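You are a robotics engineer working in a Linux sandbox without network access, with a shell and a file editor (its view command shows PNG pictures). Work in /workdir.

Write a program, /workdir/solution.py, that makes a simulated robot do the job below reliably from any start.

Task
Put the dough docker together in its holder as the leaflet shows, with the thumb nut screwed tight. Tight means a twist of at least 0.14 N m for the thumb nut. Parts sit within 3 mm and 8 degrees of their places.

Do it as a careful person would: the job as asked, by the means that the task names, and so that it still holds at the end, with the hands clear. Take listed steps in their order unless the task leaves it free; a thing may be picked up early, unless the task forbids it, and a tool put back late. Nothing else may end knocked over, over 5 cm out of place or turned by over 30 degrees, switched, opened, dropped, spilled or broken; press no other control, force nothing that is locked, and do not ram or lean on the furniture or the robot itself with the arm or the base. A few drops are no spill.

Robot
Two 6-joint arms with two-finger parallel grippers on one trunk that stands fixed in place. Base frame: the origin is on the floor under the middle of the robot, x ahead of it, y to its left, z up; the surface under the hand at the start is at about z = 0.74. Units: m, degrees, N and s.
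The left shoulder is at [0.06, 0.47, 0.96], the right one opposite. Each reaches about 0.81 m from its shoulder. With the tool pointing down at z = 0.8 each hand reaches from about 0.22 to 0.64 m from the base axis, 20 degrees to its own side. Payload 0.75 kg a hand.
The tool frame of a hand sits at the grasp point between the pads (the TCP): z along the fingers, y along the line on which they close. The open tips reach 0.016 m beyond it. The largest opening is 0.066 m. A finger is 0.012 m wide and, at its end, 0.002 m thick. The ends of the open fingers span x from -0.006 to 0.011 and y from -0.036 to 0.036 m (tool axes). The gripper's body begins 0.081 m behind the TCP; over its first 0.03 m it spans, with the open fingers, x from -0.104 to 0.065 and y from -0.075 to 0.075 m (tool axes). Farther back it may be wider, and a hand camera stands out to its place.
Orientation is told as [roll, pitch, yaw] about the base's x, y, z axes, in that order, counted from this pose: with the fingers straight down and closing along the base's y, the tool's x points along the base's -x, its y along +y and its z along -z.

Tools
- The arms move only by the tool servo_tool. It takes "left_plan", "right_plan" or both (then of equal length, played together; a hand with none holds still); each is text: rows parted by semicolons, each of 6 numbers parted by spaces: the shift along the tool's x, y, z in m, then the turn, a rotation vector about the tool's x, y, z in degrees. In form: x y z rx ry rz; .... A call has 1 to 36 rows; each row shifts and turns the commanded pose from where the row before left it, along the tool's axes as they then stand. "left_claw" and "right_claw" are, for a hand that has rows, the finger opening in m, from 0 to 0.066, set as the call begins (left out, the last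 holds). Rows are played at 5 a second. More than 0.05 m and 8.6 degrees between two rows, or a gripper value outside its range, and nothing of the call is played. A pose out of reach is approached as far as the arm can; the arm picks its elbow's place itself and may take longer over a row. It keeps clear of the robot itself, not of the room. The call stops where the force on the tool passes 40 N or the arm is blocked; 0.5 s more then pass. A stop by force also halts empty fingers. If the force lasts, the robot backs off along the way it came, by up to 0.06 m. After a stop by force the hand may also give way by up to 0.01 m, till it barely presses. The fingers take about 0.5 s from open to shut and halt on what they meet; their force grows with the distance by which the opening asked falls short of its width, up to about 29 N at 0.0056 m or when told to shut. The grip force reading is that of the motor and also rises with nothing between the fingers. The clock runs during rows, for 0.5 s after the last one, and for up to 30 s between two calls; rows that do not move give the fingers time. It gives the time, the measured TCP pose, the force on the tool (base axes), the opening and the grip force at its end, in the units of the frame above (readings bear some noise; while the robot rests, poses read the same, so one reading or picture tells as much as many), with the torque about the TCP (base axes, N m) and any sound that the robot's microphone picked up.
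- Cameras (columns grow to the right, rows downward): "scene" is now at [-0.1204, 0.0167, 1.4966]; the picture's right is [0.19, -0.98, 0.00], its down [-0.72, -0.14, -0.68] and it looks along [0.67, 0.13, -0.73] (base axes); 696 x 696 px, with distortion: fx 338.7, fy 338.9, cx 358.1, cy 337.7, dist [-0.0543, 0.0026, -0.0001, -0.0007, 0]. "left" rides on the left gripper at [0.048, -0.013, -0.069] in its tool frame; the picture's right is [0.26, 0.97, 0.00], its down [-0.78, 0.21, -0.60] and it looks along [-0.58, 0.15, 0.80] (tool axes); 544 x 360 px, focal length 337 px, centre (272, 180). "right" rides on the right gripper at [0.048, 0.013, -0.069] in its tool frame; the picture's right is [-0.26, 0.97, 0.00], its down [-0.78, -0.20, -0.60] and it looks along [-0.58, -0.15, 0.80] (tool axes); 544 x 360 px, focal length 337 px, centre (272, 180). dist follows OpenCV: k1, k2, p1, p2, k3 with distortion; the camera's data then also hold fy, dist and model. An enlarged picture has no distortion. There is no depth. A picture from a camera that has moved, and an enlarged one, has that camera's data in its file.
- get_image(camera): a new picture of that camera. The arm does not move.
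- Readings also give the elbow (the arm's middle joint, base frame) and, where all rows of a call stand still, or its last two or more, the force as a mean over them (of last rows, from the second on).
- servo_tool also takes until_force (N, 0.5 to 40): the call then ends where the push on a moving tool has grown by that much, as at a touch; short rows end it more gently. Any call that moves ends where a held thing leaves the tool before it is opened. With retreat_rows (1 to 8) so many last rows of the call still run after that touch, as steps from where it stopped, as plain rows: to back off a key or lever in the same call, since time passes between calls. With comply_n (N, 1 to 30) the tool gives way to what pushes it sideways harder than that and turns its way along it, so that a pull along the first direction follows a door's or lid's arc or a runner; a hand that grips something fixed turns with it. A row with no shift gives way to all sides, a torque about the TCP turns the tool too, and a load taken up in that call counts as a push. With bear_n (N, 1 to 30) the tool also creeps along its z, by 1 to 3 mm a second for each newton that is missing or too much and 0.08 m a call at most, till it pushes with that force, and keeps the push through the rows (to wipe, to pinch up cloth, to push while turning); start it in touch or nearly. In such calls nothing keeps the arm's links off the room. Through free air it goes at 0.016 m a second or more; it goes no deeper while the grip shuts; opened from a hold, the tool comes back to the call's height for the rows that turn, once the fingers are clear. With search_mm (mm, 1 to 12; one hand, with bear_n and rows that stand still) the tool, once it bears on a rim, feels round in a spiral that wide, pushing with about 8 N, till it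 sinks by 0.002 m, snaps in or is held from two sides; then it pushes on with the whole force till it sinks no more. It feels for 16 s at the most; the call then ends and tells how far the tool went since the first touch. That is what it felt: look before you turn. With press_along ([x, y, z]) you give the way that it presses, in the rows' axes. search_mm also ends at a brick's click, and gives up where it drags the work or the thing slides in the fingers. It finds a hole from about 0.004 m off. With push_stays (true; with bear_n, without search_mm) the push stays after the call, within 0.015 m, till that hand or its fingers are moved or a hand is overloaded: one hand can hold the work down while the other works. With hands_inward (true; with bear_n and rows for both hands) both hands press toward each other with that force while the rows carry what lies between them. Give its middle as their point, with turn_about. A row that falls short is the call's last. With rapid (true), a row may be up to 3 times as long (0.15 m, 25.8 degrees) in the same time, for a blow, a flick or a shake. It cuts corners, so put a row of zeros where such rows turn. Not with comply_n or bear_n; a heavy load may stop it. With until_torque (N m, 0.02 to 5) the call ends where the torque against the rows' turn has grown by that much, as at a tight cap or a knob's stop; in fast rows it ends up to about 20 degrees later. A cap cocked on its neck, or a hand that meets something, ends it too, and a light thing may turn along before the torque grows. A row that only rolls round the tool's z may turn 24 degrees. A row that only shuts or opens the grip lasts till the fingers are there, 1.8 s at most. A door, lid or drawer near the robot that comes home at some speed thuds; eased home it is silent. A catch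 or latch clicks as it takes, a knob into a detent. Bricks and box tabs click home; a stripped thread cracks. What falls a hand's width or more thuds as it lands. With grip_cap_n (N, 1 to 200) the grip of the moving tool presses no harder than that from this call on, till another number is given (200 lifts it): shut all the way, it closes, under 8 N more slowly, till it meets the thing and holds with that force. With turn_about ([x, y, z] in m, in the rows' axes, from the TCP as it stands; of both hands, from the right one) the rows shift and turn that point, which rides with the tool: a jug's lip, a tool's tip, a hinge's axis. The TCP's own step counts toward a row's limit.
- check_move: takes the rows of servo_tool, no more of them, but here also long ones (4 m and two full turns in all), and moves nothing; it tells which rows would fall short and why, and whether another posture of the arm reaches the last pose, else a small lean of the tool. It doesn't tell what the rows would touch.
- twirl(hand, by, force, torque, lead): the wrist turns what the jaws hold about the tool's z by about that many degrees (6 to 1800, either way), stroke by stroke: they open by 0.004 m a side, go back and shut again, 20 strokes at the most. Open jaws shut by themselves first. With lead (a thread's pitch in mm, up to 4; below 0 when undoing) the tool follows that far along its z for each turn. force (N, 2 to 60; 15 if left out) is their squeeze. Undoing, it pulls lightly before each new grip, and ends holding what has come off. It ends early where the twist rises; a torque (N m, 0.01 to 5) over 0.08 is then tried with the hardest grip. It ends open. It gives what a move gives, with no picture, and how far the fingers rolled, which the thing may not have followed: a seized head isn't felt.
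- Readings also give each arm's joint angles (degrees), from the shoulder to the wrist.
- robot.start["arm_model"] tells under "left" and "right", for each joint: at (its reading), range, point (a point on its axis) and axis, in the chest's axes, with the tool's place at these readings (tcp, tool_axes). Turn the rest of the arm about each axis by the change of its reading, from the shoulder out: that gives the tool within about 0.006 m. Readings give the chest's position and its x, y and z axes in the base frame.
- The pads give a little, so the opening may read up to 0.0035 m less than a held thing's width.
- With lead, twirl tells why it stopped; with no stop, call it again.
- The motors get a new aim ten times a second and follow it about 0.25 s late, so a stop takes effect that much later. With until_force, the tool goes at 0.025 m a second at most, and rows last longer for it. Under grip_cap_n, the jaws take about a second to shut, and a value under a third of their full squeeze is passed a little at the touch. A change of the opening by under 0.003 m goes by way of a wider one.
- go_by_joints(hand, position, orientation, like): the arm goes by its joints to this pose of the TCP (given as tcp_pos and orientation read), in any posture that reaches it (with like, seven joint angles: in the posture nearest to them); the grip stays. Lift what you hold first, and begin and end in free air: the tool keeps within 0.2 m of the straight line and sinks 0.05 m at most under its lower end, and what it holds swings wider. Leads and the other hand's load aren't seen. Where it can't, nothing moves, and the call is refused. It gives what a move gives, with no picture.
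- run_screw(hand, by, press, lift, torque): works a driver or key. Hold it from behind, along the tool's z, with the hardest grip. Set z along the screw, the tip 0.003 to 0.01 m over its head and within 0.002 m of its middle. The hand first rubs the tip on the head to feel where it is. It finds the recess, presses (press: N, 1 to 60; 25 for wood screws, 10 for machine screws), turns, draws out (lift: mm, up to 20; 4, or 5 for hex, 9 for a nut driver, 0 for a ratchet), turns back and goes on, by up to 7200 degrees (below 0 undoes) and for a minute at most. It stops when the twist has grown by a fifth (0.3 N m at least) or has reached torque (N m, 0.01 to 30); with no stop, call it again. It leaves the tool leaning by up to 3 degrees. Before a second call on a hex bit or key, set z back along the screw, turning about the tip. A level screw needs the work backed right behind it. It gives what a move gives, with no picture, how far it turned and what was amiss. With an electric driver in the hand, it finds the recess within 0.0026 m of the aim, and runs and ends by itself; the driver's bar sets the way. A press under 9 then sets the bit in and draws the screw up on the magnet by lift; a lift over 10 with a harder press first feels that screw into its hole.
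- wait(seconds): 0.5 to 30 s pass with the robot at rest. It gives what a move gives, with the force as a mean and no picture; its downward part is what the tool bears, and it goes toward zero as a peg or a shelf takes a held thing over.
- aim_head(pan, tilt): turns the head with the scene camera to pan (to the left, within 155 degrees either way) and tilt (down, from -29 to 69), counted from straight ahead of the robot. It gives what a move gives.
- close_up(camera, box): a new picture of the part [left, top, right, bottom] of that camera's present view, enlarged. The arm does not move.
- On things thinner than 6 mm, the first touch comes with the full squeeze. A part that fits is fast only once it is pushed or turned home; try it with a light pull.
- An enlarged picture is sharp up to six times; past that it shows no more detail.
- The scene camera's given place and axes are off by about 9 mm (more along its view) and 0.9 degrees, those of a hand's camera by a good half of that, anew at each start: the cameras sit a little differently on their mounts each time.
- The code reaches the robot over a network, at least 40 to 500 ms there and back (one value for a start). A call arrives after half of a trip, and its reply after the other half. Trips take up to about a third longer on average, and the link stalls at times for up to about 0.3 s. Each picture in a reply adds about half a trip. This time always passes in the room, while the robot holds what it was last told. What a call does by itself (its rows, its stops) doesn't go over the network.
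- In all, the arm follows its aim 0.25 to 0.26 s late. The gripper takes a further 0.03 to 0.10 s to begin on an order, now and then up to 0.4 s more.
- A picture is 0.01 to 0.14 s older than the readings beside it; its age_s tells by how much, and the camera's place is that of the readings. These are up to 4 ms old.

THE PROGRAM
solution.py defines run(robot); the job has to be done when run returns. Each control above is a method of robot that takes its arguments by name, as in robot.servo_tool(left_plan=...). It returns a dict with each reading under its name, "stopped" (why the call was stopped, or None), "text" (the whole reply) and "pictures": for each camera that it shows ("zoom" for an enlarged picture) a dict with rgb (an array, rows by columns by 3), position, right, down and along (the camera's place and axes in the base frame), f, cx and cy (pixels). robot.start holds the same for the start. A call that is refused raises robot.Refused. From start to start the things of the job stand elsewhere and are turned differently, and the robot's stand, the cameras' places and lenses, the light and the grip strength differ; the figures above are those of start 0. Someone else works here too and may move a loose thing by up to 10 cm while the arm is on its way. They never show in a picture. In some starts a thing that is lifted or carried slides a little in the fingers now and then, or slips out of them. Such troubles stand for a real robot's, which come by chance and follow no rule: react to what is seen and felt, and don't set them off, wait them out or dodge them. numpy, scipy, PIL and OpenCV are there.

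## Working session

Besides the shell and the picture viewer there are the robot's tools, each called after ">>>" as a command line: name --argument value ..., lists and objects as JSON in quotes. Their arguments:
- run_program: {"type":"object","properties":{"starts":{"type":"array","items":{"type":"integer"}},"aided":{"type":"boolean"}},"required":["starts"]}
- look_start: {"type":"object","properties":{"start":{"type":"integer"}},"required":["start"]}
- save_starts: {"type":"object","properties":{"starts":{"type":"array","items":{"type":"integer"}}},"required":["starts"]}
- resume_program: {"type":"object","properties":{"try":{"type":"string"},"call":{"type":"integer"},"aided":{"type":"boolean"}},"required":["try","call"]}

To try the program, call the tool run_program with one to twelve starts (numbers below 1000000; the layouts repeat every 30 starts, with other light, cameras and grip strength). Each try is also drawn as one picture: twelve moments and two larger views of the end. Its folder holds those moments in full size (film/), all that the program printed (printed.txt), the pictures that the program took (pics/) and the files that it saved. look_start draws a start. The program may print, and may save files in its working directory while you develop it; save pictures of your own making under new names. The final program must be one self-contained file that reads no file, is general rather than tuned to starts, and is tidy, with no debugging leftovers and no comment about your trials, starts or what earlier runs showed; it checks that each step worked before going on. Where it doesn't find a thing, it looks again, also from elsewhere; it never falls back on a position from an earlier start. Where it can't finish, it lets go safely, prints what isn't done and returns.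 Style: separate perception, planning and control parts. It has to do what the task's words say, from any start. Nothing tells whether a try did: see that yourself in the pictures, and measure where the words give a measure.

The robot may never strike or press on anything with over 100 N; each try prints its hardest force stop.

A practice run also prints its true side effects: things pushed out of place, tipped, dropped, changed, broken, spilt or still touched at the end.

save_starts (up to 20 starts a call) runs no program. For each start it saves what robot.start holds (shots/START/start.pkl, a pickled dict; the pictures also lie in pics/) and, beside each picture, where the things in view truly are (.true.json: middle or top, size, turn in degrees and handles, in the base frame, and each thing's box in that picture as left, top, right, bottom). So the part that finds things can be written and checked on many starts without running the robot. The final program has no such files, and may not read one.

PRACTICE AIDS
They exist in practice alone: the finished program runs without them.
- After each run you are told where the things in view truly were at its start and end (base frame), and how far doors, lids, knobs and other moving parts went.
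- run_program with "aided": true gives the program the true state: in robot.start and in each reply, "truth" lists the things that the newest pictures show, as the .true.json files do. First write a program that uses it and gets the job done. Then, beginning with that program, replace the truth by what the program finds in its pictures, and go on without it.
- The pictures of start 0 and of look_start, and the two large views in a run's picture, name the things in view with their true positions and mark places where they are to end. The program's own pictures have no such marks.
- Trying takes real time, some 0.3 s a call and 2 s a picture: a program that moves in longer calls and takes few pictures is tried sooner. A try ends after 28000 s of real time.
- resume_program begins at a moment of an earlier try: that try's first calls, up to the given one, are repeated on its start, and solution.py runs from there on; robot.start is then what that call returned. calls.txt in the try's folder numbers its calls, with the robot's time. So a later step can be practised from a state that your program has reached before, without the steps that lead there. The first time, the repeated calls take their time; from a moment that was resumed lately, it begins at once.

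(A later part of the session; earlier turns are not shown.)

>>> run_program --starts '[141,150,152,154,156,159,163,165,167,169]' --aided false

```text
start 141: the program ran to its end; ended at 1128 s after 667 calls; force stops 0; side effects: none; picture: runs/048_start141/film.png
truly, at the start (base frame, m): end bush middle [0.553, -0.125, 0.745], turned -114.0 degrees; pin wheel middle [0.381, 0.308, 0.746], turned -15.0 degrees; wheel spacer middle [0.312, 0.306, 0.745], turned 118.0 degrees; pin wheel middle [0.293, 0.419, 0.746], turned 88.0 degrees; wheel spacer middle [0.241, 0.354, 0.745], turned 139.0 degrees; pin wheel middle [0.226, 0.218, 0.746], turned -94.0 degrees; wheel spacer middle [0.339, -0.104, 0.745], turned -45.0 degrees; pin wheel middle [0.472, 0.26, 0.746], turned 15.0 degrees; wheel spacer middle [0.341, 0.1, 0.745], turned -114.0 degrees; pin wheel middle [0.391, 0.433, 0.746], turned -107.0 degrees; wheel spacer middle [0.506, 0.036, 0.745], turned -112.0 degrees; pin wheel middle [0.648, 0.484, 0.746], turned 105.0 degrees; end bush middle [0.304, 0.217, 0.745], turned -149.0 degrees; thumb nut middle [0.402, -0.02, 0.75], turned -119.0 degrees; rosette board middle [0.4, -0.53, 0.754], turned -90.0 degrees; clover batter mould middle [0.46, -0.33, 0.759], turned -76.0 degrees
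truly, at the end (base frame, m): pin wheel middle [0.4, 0.22, 0.838], turned -89.0 degrees; pin wheel middle [0.4, 0.221, 0.817], turned 60.0 degrees; pin wheel middle [0.399, 0.221, 0.904], turned 121.0 degrees; pin wheel middle [0.4, 0.22, 0.882], turned -30.0 degrees; pin wheel middle [0.4, 0.22, 0.795], turned -129.0 degrees; wheel spacer middle [0.4, 0.221, 0.893], turned 78.0 degrees; pin wheel middle [0.4, 0.221, 0.86], turned -120.0 degrees; end bush middle [0.4, 0.221, 0.915], turned -109.0 degrees; thumb nut middle [0.4, 0.22, 0.934], turned -118.0 degrees; tomato dip middle [0.34, 0.605, 0.755], turned -90.0 degrees; herb dip middle [0.43, 0.605, 0.755], turned -90.0 degrees; rosette board middle [0.4, -0.53, 0.754], turned -90.0 degrees; pizza box right side middle [0.356, 0.693, 0.741], turned to 0.0 degrees (shut 90.0, open 0.0); pizza box right front ear middle [0.258, 0.694, 0.741], turned to 0.0 degrees (shut 90.0, open 0.0); pizza box right back ear middle [0.452, 0.694, 0.741], turned to 0.0 degrees (shut 90.0, open 0.0); pizza box middle [0.356, 0.81, 0.741], turned -90.0 degrees
truly, parts that move: pizza box right lid wing turns from 90 (shut) to 0 (open) degrees: 0 at the start, 0 to 0 on the way, 0 at the end; pizza box right side turns from 90 (shut) to 0 (open) degrees: 0 at the start, 0 to 0 on the way, 0 at the end; pizza box right front ear turns from 90 (shut) to 0 (open) degrees: 0 at the start, 0 to 0 on the way, 0 at the end; pizza box right back ear turns from 90 (shut) to 0 (open) degrees: 0 at the start, 0 to 0 on the way, 0 at the end
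Setback with 8 parts on: the wheel spacer is not where it was.
Setback with 11 parts on: the pin wheel is not where it was.
Done: the docker is put together and its thumb nut is tight.

start 150: the program ran to its end; ended at 1148 s after 652 calls; force stops 0; side effects: none; picture: runs/048_start150/film.png
truly, at the start (base frame, m): end bush middle [0.599, -0.159, 0.745], turned 2.0 degrees; pin wheel middle [0.222, 0.221, 0.746], turned -2.0 degrees; wheel spacer middle [0.269, 0.471, 0.745], turned 8.0 degrees; pin wheel middle [0.369, 0.412, 0.746], turned 83.0 degrees; wheel spacer middle [0.327, 0.273, 0.745], turned -48.0 degrees; pin wheel middle [0.453, 0.236, 0.746], turned 40.0 degrees; wheel spacer middle [0.38, -0.11, 0.745], turned 77.0 degrees; pin wheel middle [0.509, 0.425, 0.746], turned -175.0 degrees; wheel spacer middle [0.267, 0.095, 0.745], turned -99.0 degrees; pin wheel middle [0.542, 0.229, 0.746], turned 96.0 degrees; wheel spacer middle [0.513, 0.055, 0.745], turned 0.0 degrees; pin wheel middle [0.233, 0.309, 0.746], turned -74.0 degrees; end bush middle [0.255, -0.132, 0.745], turned -15.0 degrees; thumb nut middle [0.319, -0.024, 0.75], turned -105.0 degrees; docker frame middle [0.4, 0.074, 0.842], turned -90.0 degrees; flower batter mould middle [0.375, -0.29, 0.759], turned -110.0 degrees
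truly, at the end (base frame, m): pin wheel middle [0.399, 0.17, 0.904], turned -120.0 degrees; pin wheel middle [0.4, 0.171, 0.795], turned -119.0 degrees; pin wheel middle [0.4, 0.171, 0.817], turned 148.0 degrees; pin wheel middle [0.4, 0.171, 0.838], turned 90.0 degrees; wheel spacer middle [0.399, 0.17, 0.893], turned -35.0 degrees; pin wheel middle [0.399, 0.17, 0.86], turned -150.0 degrees; pin wheel middle [0.4, 0.17, 0.882], turned -60.0 degrees; end bush middle [0.4, 0.171, 0.915], turned 177.0 degrees; thumb nut middle [0.4, 0.171, 0.934], turned 24.0 degrees; tomato dip middle [0.34, 0.555, 0.755], turned -90.0 degrees; rosette board middle [0.4, -0.58, 0.754], turned -90.0 degrees; herb dip middle [0.43, 0.555, 0.755], turned -90.0 degrees; pizza box right side middle [0.356, 0.643, 0.741], turned to 0.0 degrees (shut 90.0, open 0.0); pizza box right back ear middle [0.452, 0.644, 0.741], turned to 0.0 degrees (shut 90.0, open 0.0); pizza box right front ear middle [0.258, 0.644, 0.741], turned to 0.0 degrees (shut 90.0, open 0.0); pizza box middle [0.356, 0.76, 0.741], turned -90.0 degrees
truly, parts that move: pizza box right front ear turns from 90 (shut) to 0 (open) degrees: 0 at the start, 0 to 0 on the way, 0 at the end; pizza box right side turns from 90 (shut) to 0 (open) degrees: 0 at the start, 0 to 0 on the way, 0 at the end; pizza box right back ear turns from 90 (shut) to 0 (open) degrees: 0 at the start, 0 to 0 on the way, 0 at the end
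Setback with 5 parts on: the pin wheel can't be made out from close by.
Setback with 5 parts on: the pin wheel is not where it was.
Done: the docker is put together and its thumb nut is tight.

start 152: the program ran to its end; ended at 1524 s after 811 calls; force stops 0; side effects: none; picture: runs/048_start152/film.png
truly, at the start (base frame, m): end bush middle [0.527, -0.127, 0.745], turned -98.0 degrees; pin wheel middle [0.589, 0.168, 0.746], turned 98.0 degrees; wheel spacer middle [0.523, 0.038, 0.745], turned 81.0 degrees; pin wheel middle [0.277, 0.224, 0.746], turned -78.0 degrees; wheel spacer middle [0.342, 0.001, 0.745], turned 130.0 degrees; pin wheel middle [0.479, 0.43, 0.746], turned -99.0 degrees; wheel spacer middle [0.39, 0.029, 0.745], turned -104.0 degrees; pin wheel middle [0.373, 0.168, 0.746], turned 6.0 degrees; wheel spacer middle [0.334, -0.084, 0.745], turned -56.0 degrees; pin wheel middle [0.47, 0.25, 0.746], turned 86.0 degrees; wheel spacer middle [0.657, -0.14, 0.745], turned 98.0 degrees; pin wheel middle [0.478, 0.326, 0.746], turned -7.0 degrees; end bush middle [0.595, -0.025, 0.745], turned 96.0 degrees; thumb nut middle [0.512, 0.109, 0.75], turned 55.0 degrees; docker frame middle [0.45, 0.074, 0.842], turned -90.0 degrees; flower batter mould middle [0.425, -0.29, 0.759], turned -110.0 degrees
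truly, at the end (base frame, m): end bush middle [0.45, 0.17, 0.915], turned 164.0 degrees; pin wheel middle [0.45, 0.17, 0.86], turned 151.0 degrees; pin wheel middle [0.449, 0.171, 0.795], turned 93.0 degrees; pin wheel middle [0.45, 0.17, 0.838], turned -178.0 degrees; wheel spacer middle [0.45, 0.17, 0.893], turned 119.0 degrees; pin wheel middle [0.45, 0.17, 0.904], turned -151.0 degrees; pin wheel middle [0.45, 0.171, 0.882], turned -177.0 degrees; pin wheel middle [0.45, 0.171, 0.817], turned 122.0 degrees; thumb nut middle [0.45, 0.171, 0.934], turned 36.0 degrees; tomato dip middle [0.39, 0.555, 0.755], turned -90.0 degrees; rosette board middle [0.45, -0.58, 0.754], turned -90.0 degrees; pizza box right front ear middle [0.308, 0.644, 0.741], turned to 0.0 degrees (shut 90.0, open 0.0); pizza box right side middle [0.406, 0.643, 0.741], turned to 0.0 degrees (shut 90.0, open 0.0); herb dip middle [0.48, 0.555, 0.755], turned -90.0 degrees; pizza box right back ear middle [0.502, 0.644, 0.741], turned to 0.0 degrees (shut 90.0, open 0.0); pizza box front wall middle [0.309, 0.76, 0.741], turned to -0.0 degrees (shut 90.0, open 0.0)
truly, parts that move: pizza box right front ear turns from 90 (shut) to 0 (open) degrees: 0 at the start, 0 to 0 on the way, 0 at the end; pizza box right side turns from 90 (shut) to 0 (open) degrees: 0 at the start, 0 to 0 on the way, 0 at the end; pizza box right back ear turns from 90 (shut) to 0 (open) degrees: 0 at the start, 0 to 0 on the way, 0 at the end; pizza box front wall turns from 90 (shut) to 0 (open) degrees: -0 at the start, -0 to -0 on the way, -0 at the end
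Setback with 0 parts on: the thumb nut can't be made out from close by.
Setback with 0 parts on: the thumb nut is not where it was.
Done: the docker is put together and its thumb nut is tight.

start 154: the program ran to its end; ended at 1514 s after 765 calls; force stops 0; side effects: none; picture: runs/048_start154/film.png
truly, at the start (base frame, m): end bush middle [0.598, -0.101, 0.745], turned -85.0 degrees; pin wheel middle [0.44, 0.15, 0.746], turned -180.0 degrees; wheel spacer middle [0.408, -0.163, 0.745], turned -121.0 degrees; pin wheel middle [0.384, 0.271, 0.746], turned -23.0 degrees; wheel spacer middle [0.645, -0.076, 0.745], turned -171.0 degrees; pin wheel middle [0.491, 0.266, 0.746], turned 20.0 degrees; wheel spacer middle [0.431, 0.0, 0.745], turned 114.0 degrees; pin wheel middle [0.321, -0.112, 0.746], turned 24.0 degrees; wheel spacer middle [0.576, 0.03, 0.745], turned 2.0 degrees; pin wheel middle [0.666, 0.231, 0.746], turned -81.0 degrees; wheel spacer middle [0.586, -0.252, 0.745], turned -176.0 degrees; pin wheel middle [0.536, 0.105, 0.746], turned 49.0 degrees; end bush middle [0.314, -0.203, 0.745], turned -176.0 degrees; thumb nut middle [0.463, -0.374, 0.75], turned -33.0 degrees; docker frame middle [0.5, -0.126, 0.842], turned -90.0 degrees; tomato dip middle [0.44, 0.355, 0.755], turned -90.0 degrees
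truly, at the end (base frame, m): end bush middle [0.5, -0.03, 0.915], turned -139.0 degrees; pin wheel middle [0.501, -0.03, 0.817], turned -118.0 degrees; pin wheel middle [0.5, -0.03, 0.838], turned -179.0 degrees; pin wheel middle [0.5, -0.03, 0.86], turned -119.0 degrees; pin wheel middle [0.501, -0.03, 0.795], turned -179.0 degrees; wheel spacer middle [0.5, -0.03, 0.893], turned 36.0 degrees; pin wheel middle [0.5, -0.03, 0.904], turned -180.0 degrees; pin wheel middle [0.5, -0.03, 0.882], turned -30.0 degrees; thumb nut middle [0.501, -0.03, 0.934], turned 111.0 degrees; heart batter mould middle [0.387, -0.58, 0.759], turned -82.0 degrees; pizza box front wall middle [0.36, 0.56, 0.741], turned to -0.0 degrees (shut 90.0, open 0.0); pizza box wall top middle [0.336, 0.56, 0.741], turned to -0.0 degrees (shut 90.0, open 0.0); pizza box inner wall middle [0.313, 0.56, 0.741], turned to 0.0 degrees (shut 90.0, open 0.0); pizza box left front ear middle [0.358, 0.676, 0.741], turned to 0.0 degrees (shut 90.0, open 0.0); pizza box middle [0.456, 0.56, 0.741], turned -90.0 degrees; pizza box left side middle [0.456, 0.677, 0.741], turned to 0.0 degrees (shut 90.0, open 0.0)
truly, parts that move: pizza box front wall turns from 90 (shut) to 0 (open) degrees: -0 at the start, -0 to -0 on the way, -0 at the end; pizza box wall top turns from 90 (shut) to 0 (open) degrees: -0 at the start, -0 to -0 on the way, -0 at the end; pizza box right side turns from 90 (shut) to 0 (open) degrees: 0 at the start, 0 to 0 on the way, 0 at the end; pizza box right front ear turns from 90 (shut) to 0 (open) degrees: 0 at the start, 0 to 0 on the way, 0 at the end; pizza box right lid wing turns from 90 (shut) to 0 (open) degrees: 0 at the start, 0 to 0 on the way, 0 at the end; pizza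 box right back ear turns from 90 (shut) to 0 (open) degrees: 0 at the start, 0 to 0 on the way, 0 at the end; pizza box inner wall turns from 90 (shut) to 0 (open) degrees: 0 at the start, 0 to 0 on the way, 0 at the end; pizza box left front ear turns from 90 (shut) to 0 (open) degrees: 0 at the start, 0 to 0 on the way, 0 at the end
Setback with 3 parts on: the left arm fell short: stopped in row 3 (left hand): the held thing left the tool; the commanded pose is now the measured one.
Done: the docker is put together and its thumb nut is tight.

start 156: the program ran to its end; ended at 1386 s after 742 calls; force stops 0; side effects: none; picture: runs/048_start156/film.png
truly, at the start (base frame, m): end bush middle [0.39, -0.153, 0.745], turned 17.0 degrees; pin wheel middle [0.263, 0.117, 0.746], turned -9.0 degrees; wheel spacer middle [0.532, 0.026, 0.745], turned 31.0 degrees; pin wheel middle [0.324, 0.338, 0.746], turned 166.0 degrees; pin wheel middle [0.264, 0.229, 0.746], turned -153.0 degrees; wheel spacer middle [0.248, -0.229, 0.745], turned 4.0 degrees; pin wheel middle [0.487, 0.116, 0.746], turned 36.0 degrees; wheel spacer middle [0.259, -0.073, 0.745], turned 31.0 degrees; pin wheel middle [0.541, 0.246, 0.746], turned 120.0 degrees; wheel spacer middle [0.552, -0.033, 0.745], turned 27.0 degrees; pin wheel middle [0.38, 0.22, 0.746], turned -145.0 degrees; end bush middle [0.449, -0.002, 0.745], turned 48.0 degrees; thumb nut middle [0.343, 0.129, 0.75], turned 23.0 degrees; docker frame middle [0.4, 0.024, 0.842], turned -90.0 degrees; flower batter mould middle [0.375, -0.34, 0.759], turned -110.0 degrees; heart batter mould middle [0.287, -0.43, 0.759], turned -82.0 degrees
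truly, at the end (base frame, m): end bush middle [0.401, 0.12, 0.915], turned 70.0 degrees; pin wheel middle [0.401, 0.12, 0.904], turned 60.0 degrees; pin wheel middle [0.401, 0.121, 0.838], turned -91.0 degrees; pin wheel middle [0.401, 0.12, 0.795], turned -60.0 degrees; wheel spacer middle [0.401, 0.121, 0.893], turned -174.0 degrees; pin wheel middle [0.401, 0.121, 0.882], turned 91.0 degrees; pin wheel middle [0.401, 0.12, 0.86], turned 151.0 degrees; pin wheel middle [0.401, 0.12, 0.817], turned -90.0 degrees; thumb nut middle [0.401, 0.12, 0.934], turned 79.0 degrees; rosette board middle [0.4, -0.63, 0.754], turned -90.0 degrees; pizza box right side middle [0.356, 0.593, 0.741], turned to 0.0 degrees (shut 90.0, open 0.0); tomato dip middle [0.34, 0.505, 0.755], turned -90.0 degrees; herb dip middle [0.43, 0.505, 0.755], turned -90.0 degrees; pizza box right back ear middle [0.452, 0.594, 0.741], turned to 0.0 degrees (shut 90.0, open 0.0); pizza box right front ear middle [0.258, 0.594, 0.741], turned to 0.0 degrees (shut 90.0, open 0.0); pizza box middle [0.356, 0.71, 0.741], turned -90.0 degrees
truly, parts that move: pizza box right side turns from 90 (shut) to 0 (open) degrees: 0 at the start, 0 to 0 on the way, 0 at the end; pizza box right front ear turns from 90 (shut) to 0 (open) degrees: 0 at the start, 0 to 0 on the way, 0 at the end; pizza box right back ear turns from 90 (shut) to 0 (open) degrees: 0 at the start, 0 to 0 on the way, 0 at the end
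Setback with 0 parts on: the thumb nut can't be made out from close by.
Setback with 0 parts on: the thumb nut is not where it was.
Setback with 3 parts on: the left arm fell short: stopped in row 3 (left hand): the held thing left the tool; the commanded pose is now the measured one.
Done: the docker is put together and its thumb nut is tight.

start 159: the program ran to its end; ended at 1352 s after 692 calls; force stops 0; side effects: none; picture: runs/048_start159/film.png
truly, at the start (base frame, m): end bush middle [0.377, 0.079, 0.745], turned 3.0 degrees; pin wheel middle [0.355, 0.157, 0.746], turned 93.0 degrees; wheel spacer middle [0.283, 0.069, 0.745], turned -94.0 degrees; pin wheel middle [0.656, 0.367, 0.746], turned -29.0 degrees; wheel spacer middle [0.55, 0.14, 0.745], turned 3.0 degrees; pin wheel middle [0.458, 0.306, 0.746], turned -4.0 degrees; wheel spacer middle [0.29, 0.239, 0.745], turned 0.0 degrees; pin wheel middle [0.567, -0.024, 0.746], turned -135.0 degrees; wheel spacer middle [0.402, -0.061, 0.745], turned -31.0 degrees; pin wheel middle [0.304, 0.33, 0.746], turned 31.0 degrees; wheel spacer middle [0.393, -0.245, 0.745], turned 42.0 degrees; pin wheel middle [0.47, 0.212, 0.746], turned -29.0 degrees; end bush middle [0.347, -0.19, 0.745], turned -6.0 degrees; thumb nut middle [0.344, -0.099, 0.75], turned -100.0 degrees; docker frame middle [0.45, -0.026, 0.842], turned -90.0 degrees; tomato dip middle [0.39, 0.455, 0.755], turned -90.0 degrees
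truly, at the end (base frame, m): pin wheel middle [0.45, 0.07, 0.86], turned 124.0 degrees; pin wheel middle [0.45, 0.07, 0.904], turned -149.0 degrees; pin wheel middle [0.451, 0.069, 0.795], turned 100.0 degrees; pin wheel middle [0.451, 0.07, 0.882], turned 60.0 degrees; wheel spacer middle [0.45, 0.07, 0.893], turned -51.0 degrees; pin wheel middle [0.451, 0.07, 0.817], turned 121.0 degrees; pin wheel middle [0.451, 0.07, 0.838], turned 60.0 degrees; end bush middle [0.45, 0.07, 0.915], turned 96.0 degrees; thumb nut middle [0.45, 0.07, 0.934], turned -16.0 degrees; pizza box front wall middle [0.31, 0.66, 0.741], turned to -0.0 degrees (shut 90.0, open 0.0); pizza box middle [0.406, 0.66, 0.741], turned -90.0 degrees; pizza box right front ear middle [0.308, 0.544, 0.741], turned to 0.0 degrees (shut 90.0, open 0.0); pizza box right side middle [0.406, 0.543, 0.741], turned to 0.0 degrees (shut 90.0, open 0.0); pizza box wall top middle [0.286, 0.66, 0.741], turned to -0.0 degrees (shut 90.0, open 0.0); rosette board middle [0.45, -0.68, 0.754], turned -90.0 degrees; pizza box inner wall middle [0.263, 0.66, 0.741], turned to 0.0 degrees (shut 90.0, open 0.0)
truly, parts that move: pizza box front wall turns from 90 (shut) to 0 (open) degrees: -0 at the start, -0 to -0 on the way, -0 at the end; pizza box right lid wing turns from 90 (shut) to 0 (open) degrees: 0 at the start, 0 to 0 on the way, 0 at the end; pizza box right front ear turns from 90 (shut) to 0 (open) degrees: 0 at the start, 0 to 0 on the way, 0 at the end; pizza box right side turns from 90 (shut) to 0 (open) degrees: 0 at the start, 0 to 0 on the way, 0 at the end; pizza box wall top turns from 90 (shut) to 0 (open) degrees: -0 at the start, -0 to -0 on the way, -0 at the end; pizza box inner wall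 turns from 90 (shut) to 0 (open) degrees: 0 at the start, 0 to 0 on the way, 0 at the end
Done: the docker is put together and its thumb nut is tight.

start 163: the program ran to its end; ended at 1563 s after 814 calls; force stops 0; side effects: none; picture: runs/048_start163/film.png
truly, at the start (base frame, m): end bush middle [0.401, -0.19, 0.745], turned 100.0 degrees; pin wheel middle [0.279, -0.068, 0.746], turned 33.0 degrees; wheel spacer middle [0.284, 0.019, 0.745], turned 118.0 degrees; pin wheel middle [0.281, 0.198, 0.746], turned 33.0 degrees; wheel spacer middle [0.508, -0.089, 0.745], turned -68.0 degrees; pin wheel middle [0.496, 0.325, 0.746], turned 1.0 degrees; wheel spacer middle [0.3, -0.226, 0.745], turned -177.0 degrees; pin wheel middle [0.42, 0.147, 0.746], turned 95.0 degrees; wheel spacer middle [0.609, 0.108, 0.745], turned -152.0 degrees; pin wheel middle [0.515, 0.039, 0.746], turned -100.0 degrees; wheel spacer middle [0.472, -0.29, 0.745], turned -41.0 degrees; pin wheel middle [0.538, 0.15, 0.746], turned -13.0 degrees; thumb nut middle [0.583, -0.211, 0.75], turned -129.0 degrees; docker frame middle [0.45, -0.076, 0.842], turned -90.0 degrees; flower batter mould middle [0.425, -0.44, 0.759], turned -110.0 degrees
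truly, at the end (base frame, m): end bush middle [0.449, 0.02, 0.915], turned 147.0 degrees; pin wheel middle [0.449, 0.02, 0.795], turned -8.0 degrees; pin wheel middle [0.449, 0.02, 0.817], turned 120.0 degrees; wheel spacer middle [0.45, 0.02, 0.893], turned -140.0 degrees; pin wheel middle [0.45, 0.02, 0.882], turned -143.0 degrees; pin wheel middle [0.449, 0.02, 0.838], turned -180.0 degrees; pin wheel middle [0.449, 0.02, 0.904], turned -86.0 degrees; pin wheel middle [0.449, 0.02, 0.86], turned 3.0 degrees; thumb nut middle [0.449, 0.02, 0.934], turned 18.0 degrees; heart batter mould middle [0.337, -0.53, 0.759], turned -82.0 degrees; pizza box front wall middle [0.31, 0.61, 0.741], turned to -0.0 degrees (shut 90.0, open 0.0); pizza box middle [0.406, 0.61, 0.741], turned -90.0 degrees; pizza box wall top middle [0.286, 0.61, 0.741], turned to -0.0 degrees (shut 90.0, open 0.0); pizza box inner wall middle [0.263, 0.61, 0.741], turned to 0.0 degrees (shut 90.0, open 0.0); pizza box right front ear middle [0.308, 0.494, 0.741], turned to 0.0 degrees (shut 90.0, open 0.0); pizza box right side middle [0.406, 0.493, 0.741], turned to 0.0 degrees (shut 90.0, open 0.0)
truly, parts that move: pizza box front wall turns from 90 (shut) to 0 (open) degrees: -0 at the start, -0 to -0 on the way, -0 at the end; pizza box wall top turns from 90 (shut) to 0 (open) degrees: -0 at the start, -0 to -0 on the way, -0 at the end; pizza box right back ear turns from 90 (shut) to 0 (open) degrees: 0 at the start, 0 to 0 on the way, 0 at the end; pizza box right side turns from 90 (shut) to 0 (open) degrees: 0 at the start, 0 to 0 on the way, 0 at the end; pizza box inner wall turns from 90 (shut) to 0 (open) degrees: 0 at the start, 0 to 0 on the way, 0 at the end; pizza box right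 front ear turns from 90 (shut) to 0 (open) degrees: 0 at the start, 0 to 0 on the way, 0 at the end
Setback with 7 parts on: the left arm fell short: stopped in row 2 (left hand): the held thing left the tool; the commanded pose is now the measured one.
Done: the docker is put together and its thumb nut is tight.

start 165: the program ran to its end; ended at 1721 s after 864 calls; force stops 0; side effects: none; picture: runs/048_start165/film.png
truly, at the start (base frame, m): end bush middle [0.384, 0.054, 0.745], turned 7.0 degrees; pin wheel middle [0.341, 0.229, 0.746], turned 171.0 degrees; wheel spacer middle [0.385, -0.215, 0.745], turned 12.0 degrees; pin wheel middle [0.483, 0.306, 0.746], turned -138.0 degrees; wheel spacer middle [0.509, -0.216, 0.745], turned 34.0 degrees; pin wheel middle [0.621, -0.071, 0.746], turned -174.0 degrees; wheel spacer middle [0.311, -0.239, 0.745], turned -77.0 degrees; pin wheel middle [0.35, 0.146, 0.746], turned -165.0 degrees; wheel spacer middle [0.302, -0.055, 0.745], turned 176.0 degrees; pin wheel middle [0.429, -0.09, 0.746], turned 135.0 degrees; wheel spacer middle [0.485, 0.16, 0.745], turned 132.0 degrees; pin wheel middle [0.575, 0.191, 0.746], turned 32.0 degrees; end bush middle [0.563, 0.032, 0.745], turned 5.0 degrees; thumb nut middle [0.557, -0.243, 0.75], turned -91.0 degrees; docker frame middle [0.5, -0.026, 0.842], turned -90.0 degrees; flower batter mould middle [0.475, -0.39, 0.759], turned -110.0 degrees
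truly, at the end (base frame, m): pin wheel middle [0.5, 0.069, 0.838], turned -59.0 degrees; pin wheel middle [0.501, 0.069, 0.795], turned 30.0 degrees; pin wheel middle [0.5, 0.069, 0.882], turned 0.0 degrees; wheel spacer middle [0.5, 0.069, 0.893], turned -145.0 degrees; pin wheel middle [0.5, 0.07, 0.86], turned -3.0 degrees; pin wheel middle [0.5, 0.069, 0.904], turned 152.0 degrees; pin wheel middle [0.501, 0.069, 0.817], turned 120.0 degrees; end bush middle [0.5, 0.069, 0.915], turned 66.0 degrees; thumb nut middle [0.499, 0.07, 0.934], turned -154.0 degrees; pizza box front wall middle [0.36, 0.66, 0.741], turned to -0.0 degrees (shut 90.0, open 0.0); pizza box wall top middle [0.336, 0.66, 0.741], turned to -0.0 degrees (shut 90.0, open 0.0); pizza box inner wall middle [0.313, 0.66, 0.741], turned to 0.0 degrees (shut 90.0, open 0.0); pizza box right front ear middle [0.358, 0.544, 0.741], turned to 0.0 degrees (shut 90.0, open 0.0); heart batter mould middle [0.387, -0.48, 0.759], turned -82.0 degrees; pizza box middle [0.456, 0.66, 0.741], turned -90.0 degrees; pizza box right side middle [0.456, 0.543, 0.741], turned to 0.0 degrees (shut 90.0, open 0.0)
truly, parts that move: pizza box front wall turns from 90 (shut) to 0 (open) degrees: -0 at the start, -0 to -0 on the way, -0 at the end; pizza box wall top turns from 90 (shut) to 0 (open) degrees: -0 at the start, -0 to -0 on the way, -0 at the end; pizza box inner wall turns from 90 (shut) to 0 (open) degrees: 0 at the start, 0 to 0 on the way, 0 at the end; pizza box right front ear turns from 90 (shut) to 0 (open) degrees: 0 at the start, 0 to 0 on the way, 0 at the end; pizza box right side turns from 90 (shut) to 0 (open) degrees: 0 at the start, 0 to 0 on the way, 0 at the end
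Setback with 0 parts on: the wheel spacer is not where it was.
Done: the docker is put together and its thumb nut is tight.

start 167: the program ran to its end; ended at 1420 s after 747 calls; force stops 0; side effects: none; picture: runs/048_start167/film.png
truly, at the start (base frame, m): end bush middle [0.355, -0.268, 0.745], turned -113.0 degrees; pin wheel middle [0.294, 0.003, 0.746], turned -13.0 degrees; wheel spacer middle [0.317, 0.198, 0.745], turned -124.0 degrees; pin wheel middle [0.291, 0.319, 0.746], turned 159.0 degrees; wheel spacer middle [0.551, 0.14, 0.745], turned -32.0 degrees; pin wheel middle [0.282, 0.127, 0.746], turned 143.0 degrees; wheel spacer middle [0.405, -0.13, 0.745], turned -90.0 degrees; pin wheel middle [0.718, 0.251, 0.746], turned -84.0 degrees; wheel spacer middle [0.355, -0.184, 0.745], turned 165.0 degrees; pin wheel middle [0.52, -0.093, 0.746], turned -98.0 degrees; wheel spacer middle [0.275, -0.215, 0.745], turned 112.0 degrees; pin wheel middle [0.411, 0.165, 0.746], turned -11.0 degrees; end bush middle [0.412, -0.264, 0.745], turned -26.0 degrees; thumb nut middle [0.488, -0.278, 0.75], turned -40.0 degrees; docker frame middle [0.45, -0.076, 0.842], turned -90.0 degrees
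truly, at the end (base frame, m): pin wheel middle [0.449, 0.02, 0.795], turned -60.0 degrees; pin wheel middle [0.45, 0.019, 0.838], turned -31.0 degrees; wheel spacer middle [0.45, 0.019, 0.871], turned -11.0 degrees; pin wheel middle [0.449, 0.019, 0.817], turned 120.0 degrees; wheel spacer middle [0.45, 0.019, 0.893], turned -23.0 degrees; pin wheel middle [0.45, 0.019, 0.882], turned -149.0 degrees; pin wheel middle [0.45, 0.02, 0.904], turned 151.0 degrees; pin wheel middle [0.449, 0.019, 0.86], turned 91.0 degrees; end bush middle [0.45, 0.019, 0.915], turned 68.0 degrees; thumb nut middle [0.45, 0.02, 0.934], turned 161.0 degrees; pizza box middle [0.406, 0.61, 0.741], turned -90.0 degrees; pizza box front wall middle [0.309, 0.61, 0.741], turned to -0.0 degrees (shut 90.0, open 0.0); pizza box wall top middle [0.286, 0.61, 0.741], turned to -0.0 degrees (shut 90.0, open 0.0); heart batter mould middle [0.337, -0.53, 0.759], turned -82.0 degrees; pizza box inner wall middle [0.263, 0.61, 0.741], turned to 0.0 degrees (shut 90.0, open 0.0); pizza box right side middle [0.406, 0.493, 0.741], turned to 0.0 degrees (shut 90.0, open 0.0)
truly, parts that move: pizza box front wall turns from 90 (shut) to 0 (open) degrees: -0 at the start, -0 to -0 on the way, -0 at the end; pizza box wall top turns from 90 (shut) to 0 (open) degrees: -0 at the start, -0 to -0 on the way, -0 at the end; pizza box right front ear turns from 90 (shut) to 0 (open) degrees: 0 at the start, 0 to 0 on the way, 0 at the end; pizza box right lid wing turns from 90 (shut) to 0 (open) degrees: 0 at the start, 0 to 0 on the way, 0 at the end; pizza box right back ear turns from 90 (shut) to 0 (open) degrees: 0 at the start, 0 to 0 on the way, 0 at the end; pizza box inner wall turns from 90 (shut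) to 0 (open) degrees: 0 at the start, 0 to 0 on the way, 0 at the end; pizza box right side turns from 90 (shut) to 0 (open) degrees: 0 at the start, 0 to 0 on the way, 0 at the end
Done: the docker is put together and its thumb nut is tight.

start 169: the program ran to its end; ended at 1157 s after 671 calls; force stops 0; side effects: none; picture: runs/048_start169/film.png
truly, at the start (base frame, m): end bush middle [0.501, 0.123, 0.745], turned 116.0 degrees; pin wheel middle [0.366, 0.248, 0.746], turned 111.0 degrees; wheel spacer middle [0.363, 0.051, 0.745], turned -129.0 degrees; pin wheel middle [0.383, 0.337, 0.746], turned -70.0 degrees; wheel spacer middle [0.613, 0.168, 0.745], turned -107.0 degrees; pin wheel middle [0.275, 0.282, 0.746], turned 39.0 degrees; wheel spacer middle [0.333, -0.21, 0.745], turned 28.0 degrees; pin wheel middle [0.59, 0.075, 0.746], turned -117.0 degrees; wheel spacer middle [0.512, -0.069, 0.745], turned -170.0 degrees; pin wheel middle [0.34, 0.141, 0.746], turned 91.0 degrees; wheel spacer middle [0.299, -0.075, 0.745], turned 140.0 degrees; pin wheel middle [0.568, 0.395, 0.746], turned -163.0 degrees; end bush middle [0.363, -0.028, 0.745], turned 152.0 degrees; thumb nut middle [0.383, -0.225, 0.75], turned 87.0 degrees; docker frame middle [0.45, 0.024, 0.842], turned -90.0 degrees; tomato dip middle [0.39, 0.505, 0.755], turned -90.0 degrees
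truly, at the end (base frame, m): end bush middle [0.45, 0.121, 0.915], turned 157.0 degrees; pin wheel middle [0.45, 0.121, 0.86], turned -121.0 degrees; pin wheel middle [0.45, 0.121, 0.882], turned 87.0 degrees; pin wheel middle [0.45, 0.121, 0.838], turned -149.0 degrees; wheel spacer middle [0.45, 0.121, 0.893], turned -136.0 degrees; pin wheel middle [0.45, 0.12, 0.904], turned -61.0 degrees; pin wheel middle [0.45, 0.121, 0.817], turned 32.0 degrees; pin wheel middle [0.45, 0.121, 0.795], turned 119.0 degrees; thumb nut middle [0.45, 0.121, 0.934], turned -3.0 degrees; pizza box right side middle [0.406, 0.593, 0.741], turned to 0.0 degrees (shut 90.0, open 0.0); pizza box right front ear middle [0.308, 0.594, 0.741], turned to 0.0 degrees (shut 90.0, open 0.0); tomato dip middle [0.39, 0.505, 0.755], turned -90.0 degrees; rosette board middle [0.45, -0.63, 0.754], turned -90.0 degrees; pizza box front wall middle [0.309, 0.71, 0.741], turned to -0.0 degrees (shut 90.0, open 0.0); pizza box middle [0.406, 0.71, 0.741], turned -90.0 degrees; pizza box wall top middle [0.286, 0.71, 0.741], turned to -0.0 degrees (shut 90.0, open 0.0)
truly, parts that move: pizza box right front ear turns from 90 (shut) to 0 (open) degrees: 0 at the start, 0 to 0 on the way, 0 at the end; pizza box right side turns from 90 (shut) to 0 (open) degrees: 0 at the start, 0 to 0 on the way, 0 at the end; pizza box front wall turns from 90 (shut) to 0 (open) degrees: -0 at the start, -0 to -0 on the way, -0 at the end; pizza box wall top turns from 90 (shut) to 0 (open) degrees: -0 at the start, -0 to -0 on the way, -0 at the end
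Done: the docker is put together and its thumb nut is tight.
```

```bash
cd /workdir; cmp solution.py dev/solution_048.py && cmp solution.py runs/048_start169/solution.py && echo same; python3 - <<'EOF'
import cv2,glob,numpy as np
ims=[]
for s in (141,150,152,154,156,159,163,165,167,169):
    f=cv2.imread('runs/048_start%d/film.png'%s); a=cv2.resize(f[600:1000,120:520],(320,320))
    z=cv2.imread(sorted(glob.glob('runs/048_start%d/pics/*_zoom.png'%s),key=lambda n:int(n.split('/')[-1].split('_')[0]))[-1])
    im=np.vstack([a,cv2.resize(z,(320,212))]); cv2.putText(im,str(s),(5,22),0,.8,(0,255,255),2); ims.append(im)
cv2.imwrite('/tmp/a.png',np.vstack([np.hstack(ims[:5]),np.hstack(ims[5:])]))
EOF
grep -n -i 'trial\|start [0-9]\|run [0-9]\|debug\|TODO' solution.py | head
```

```text
same
```

View /tmp/a.png

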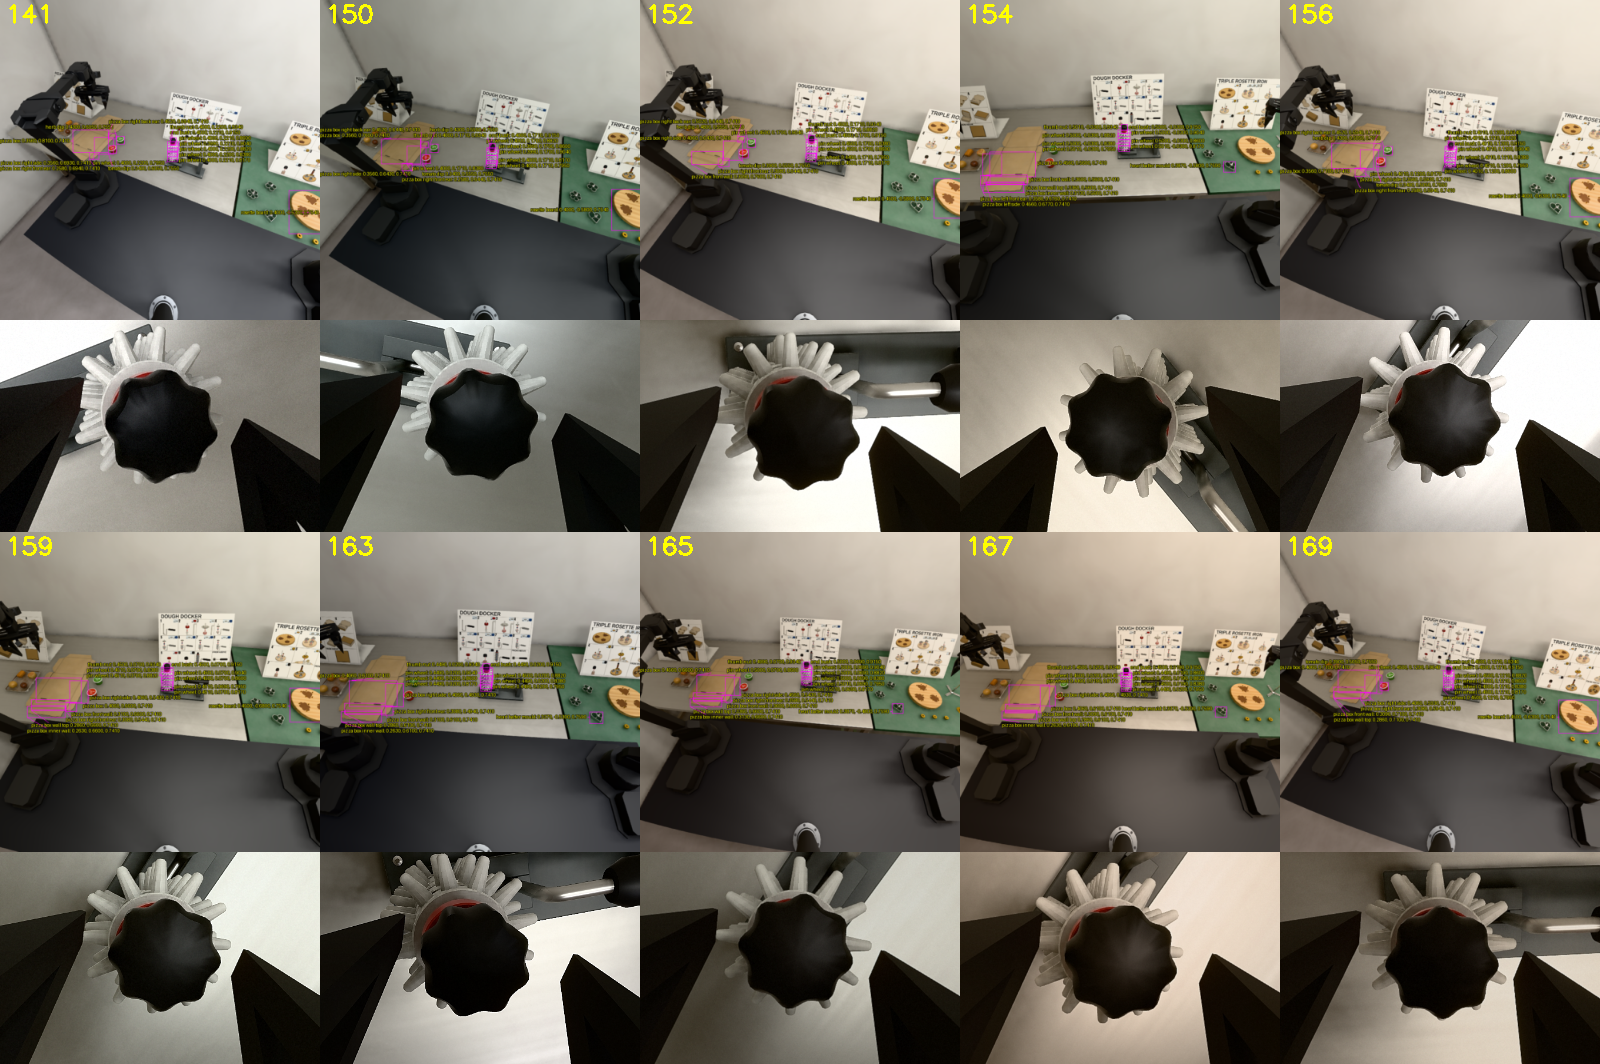

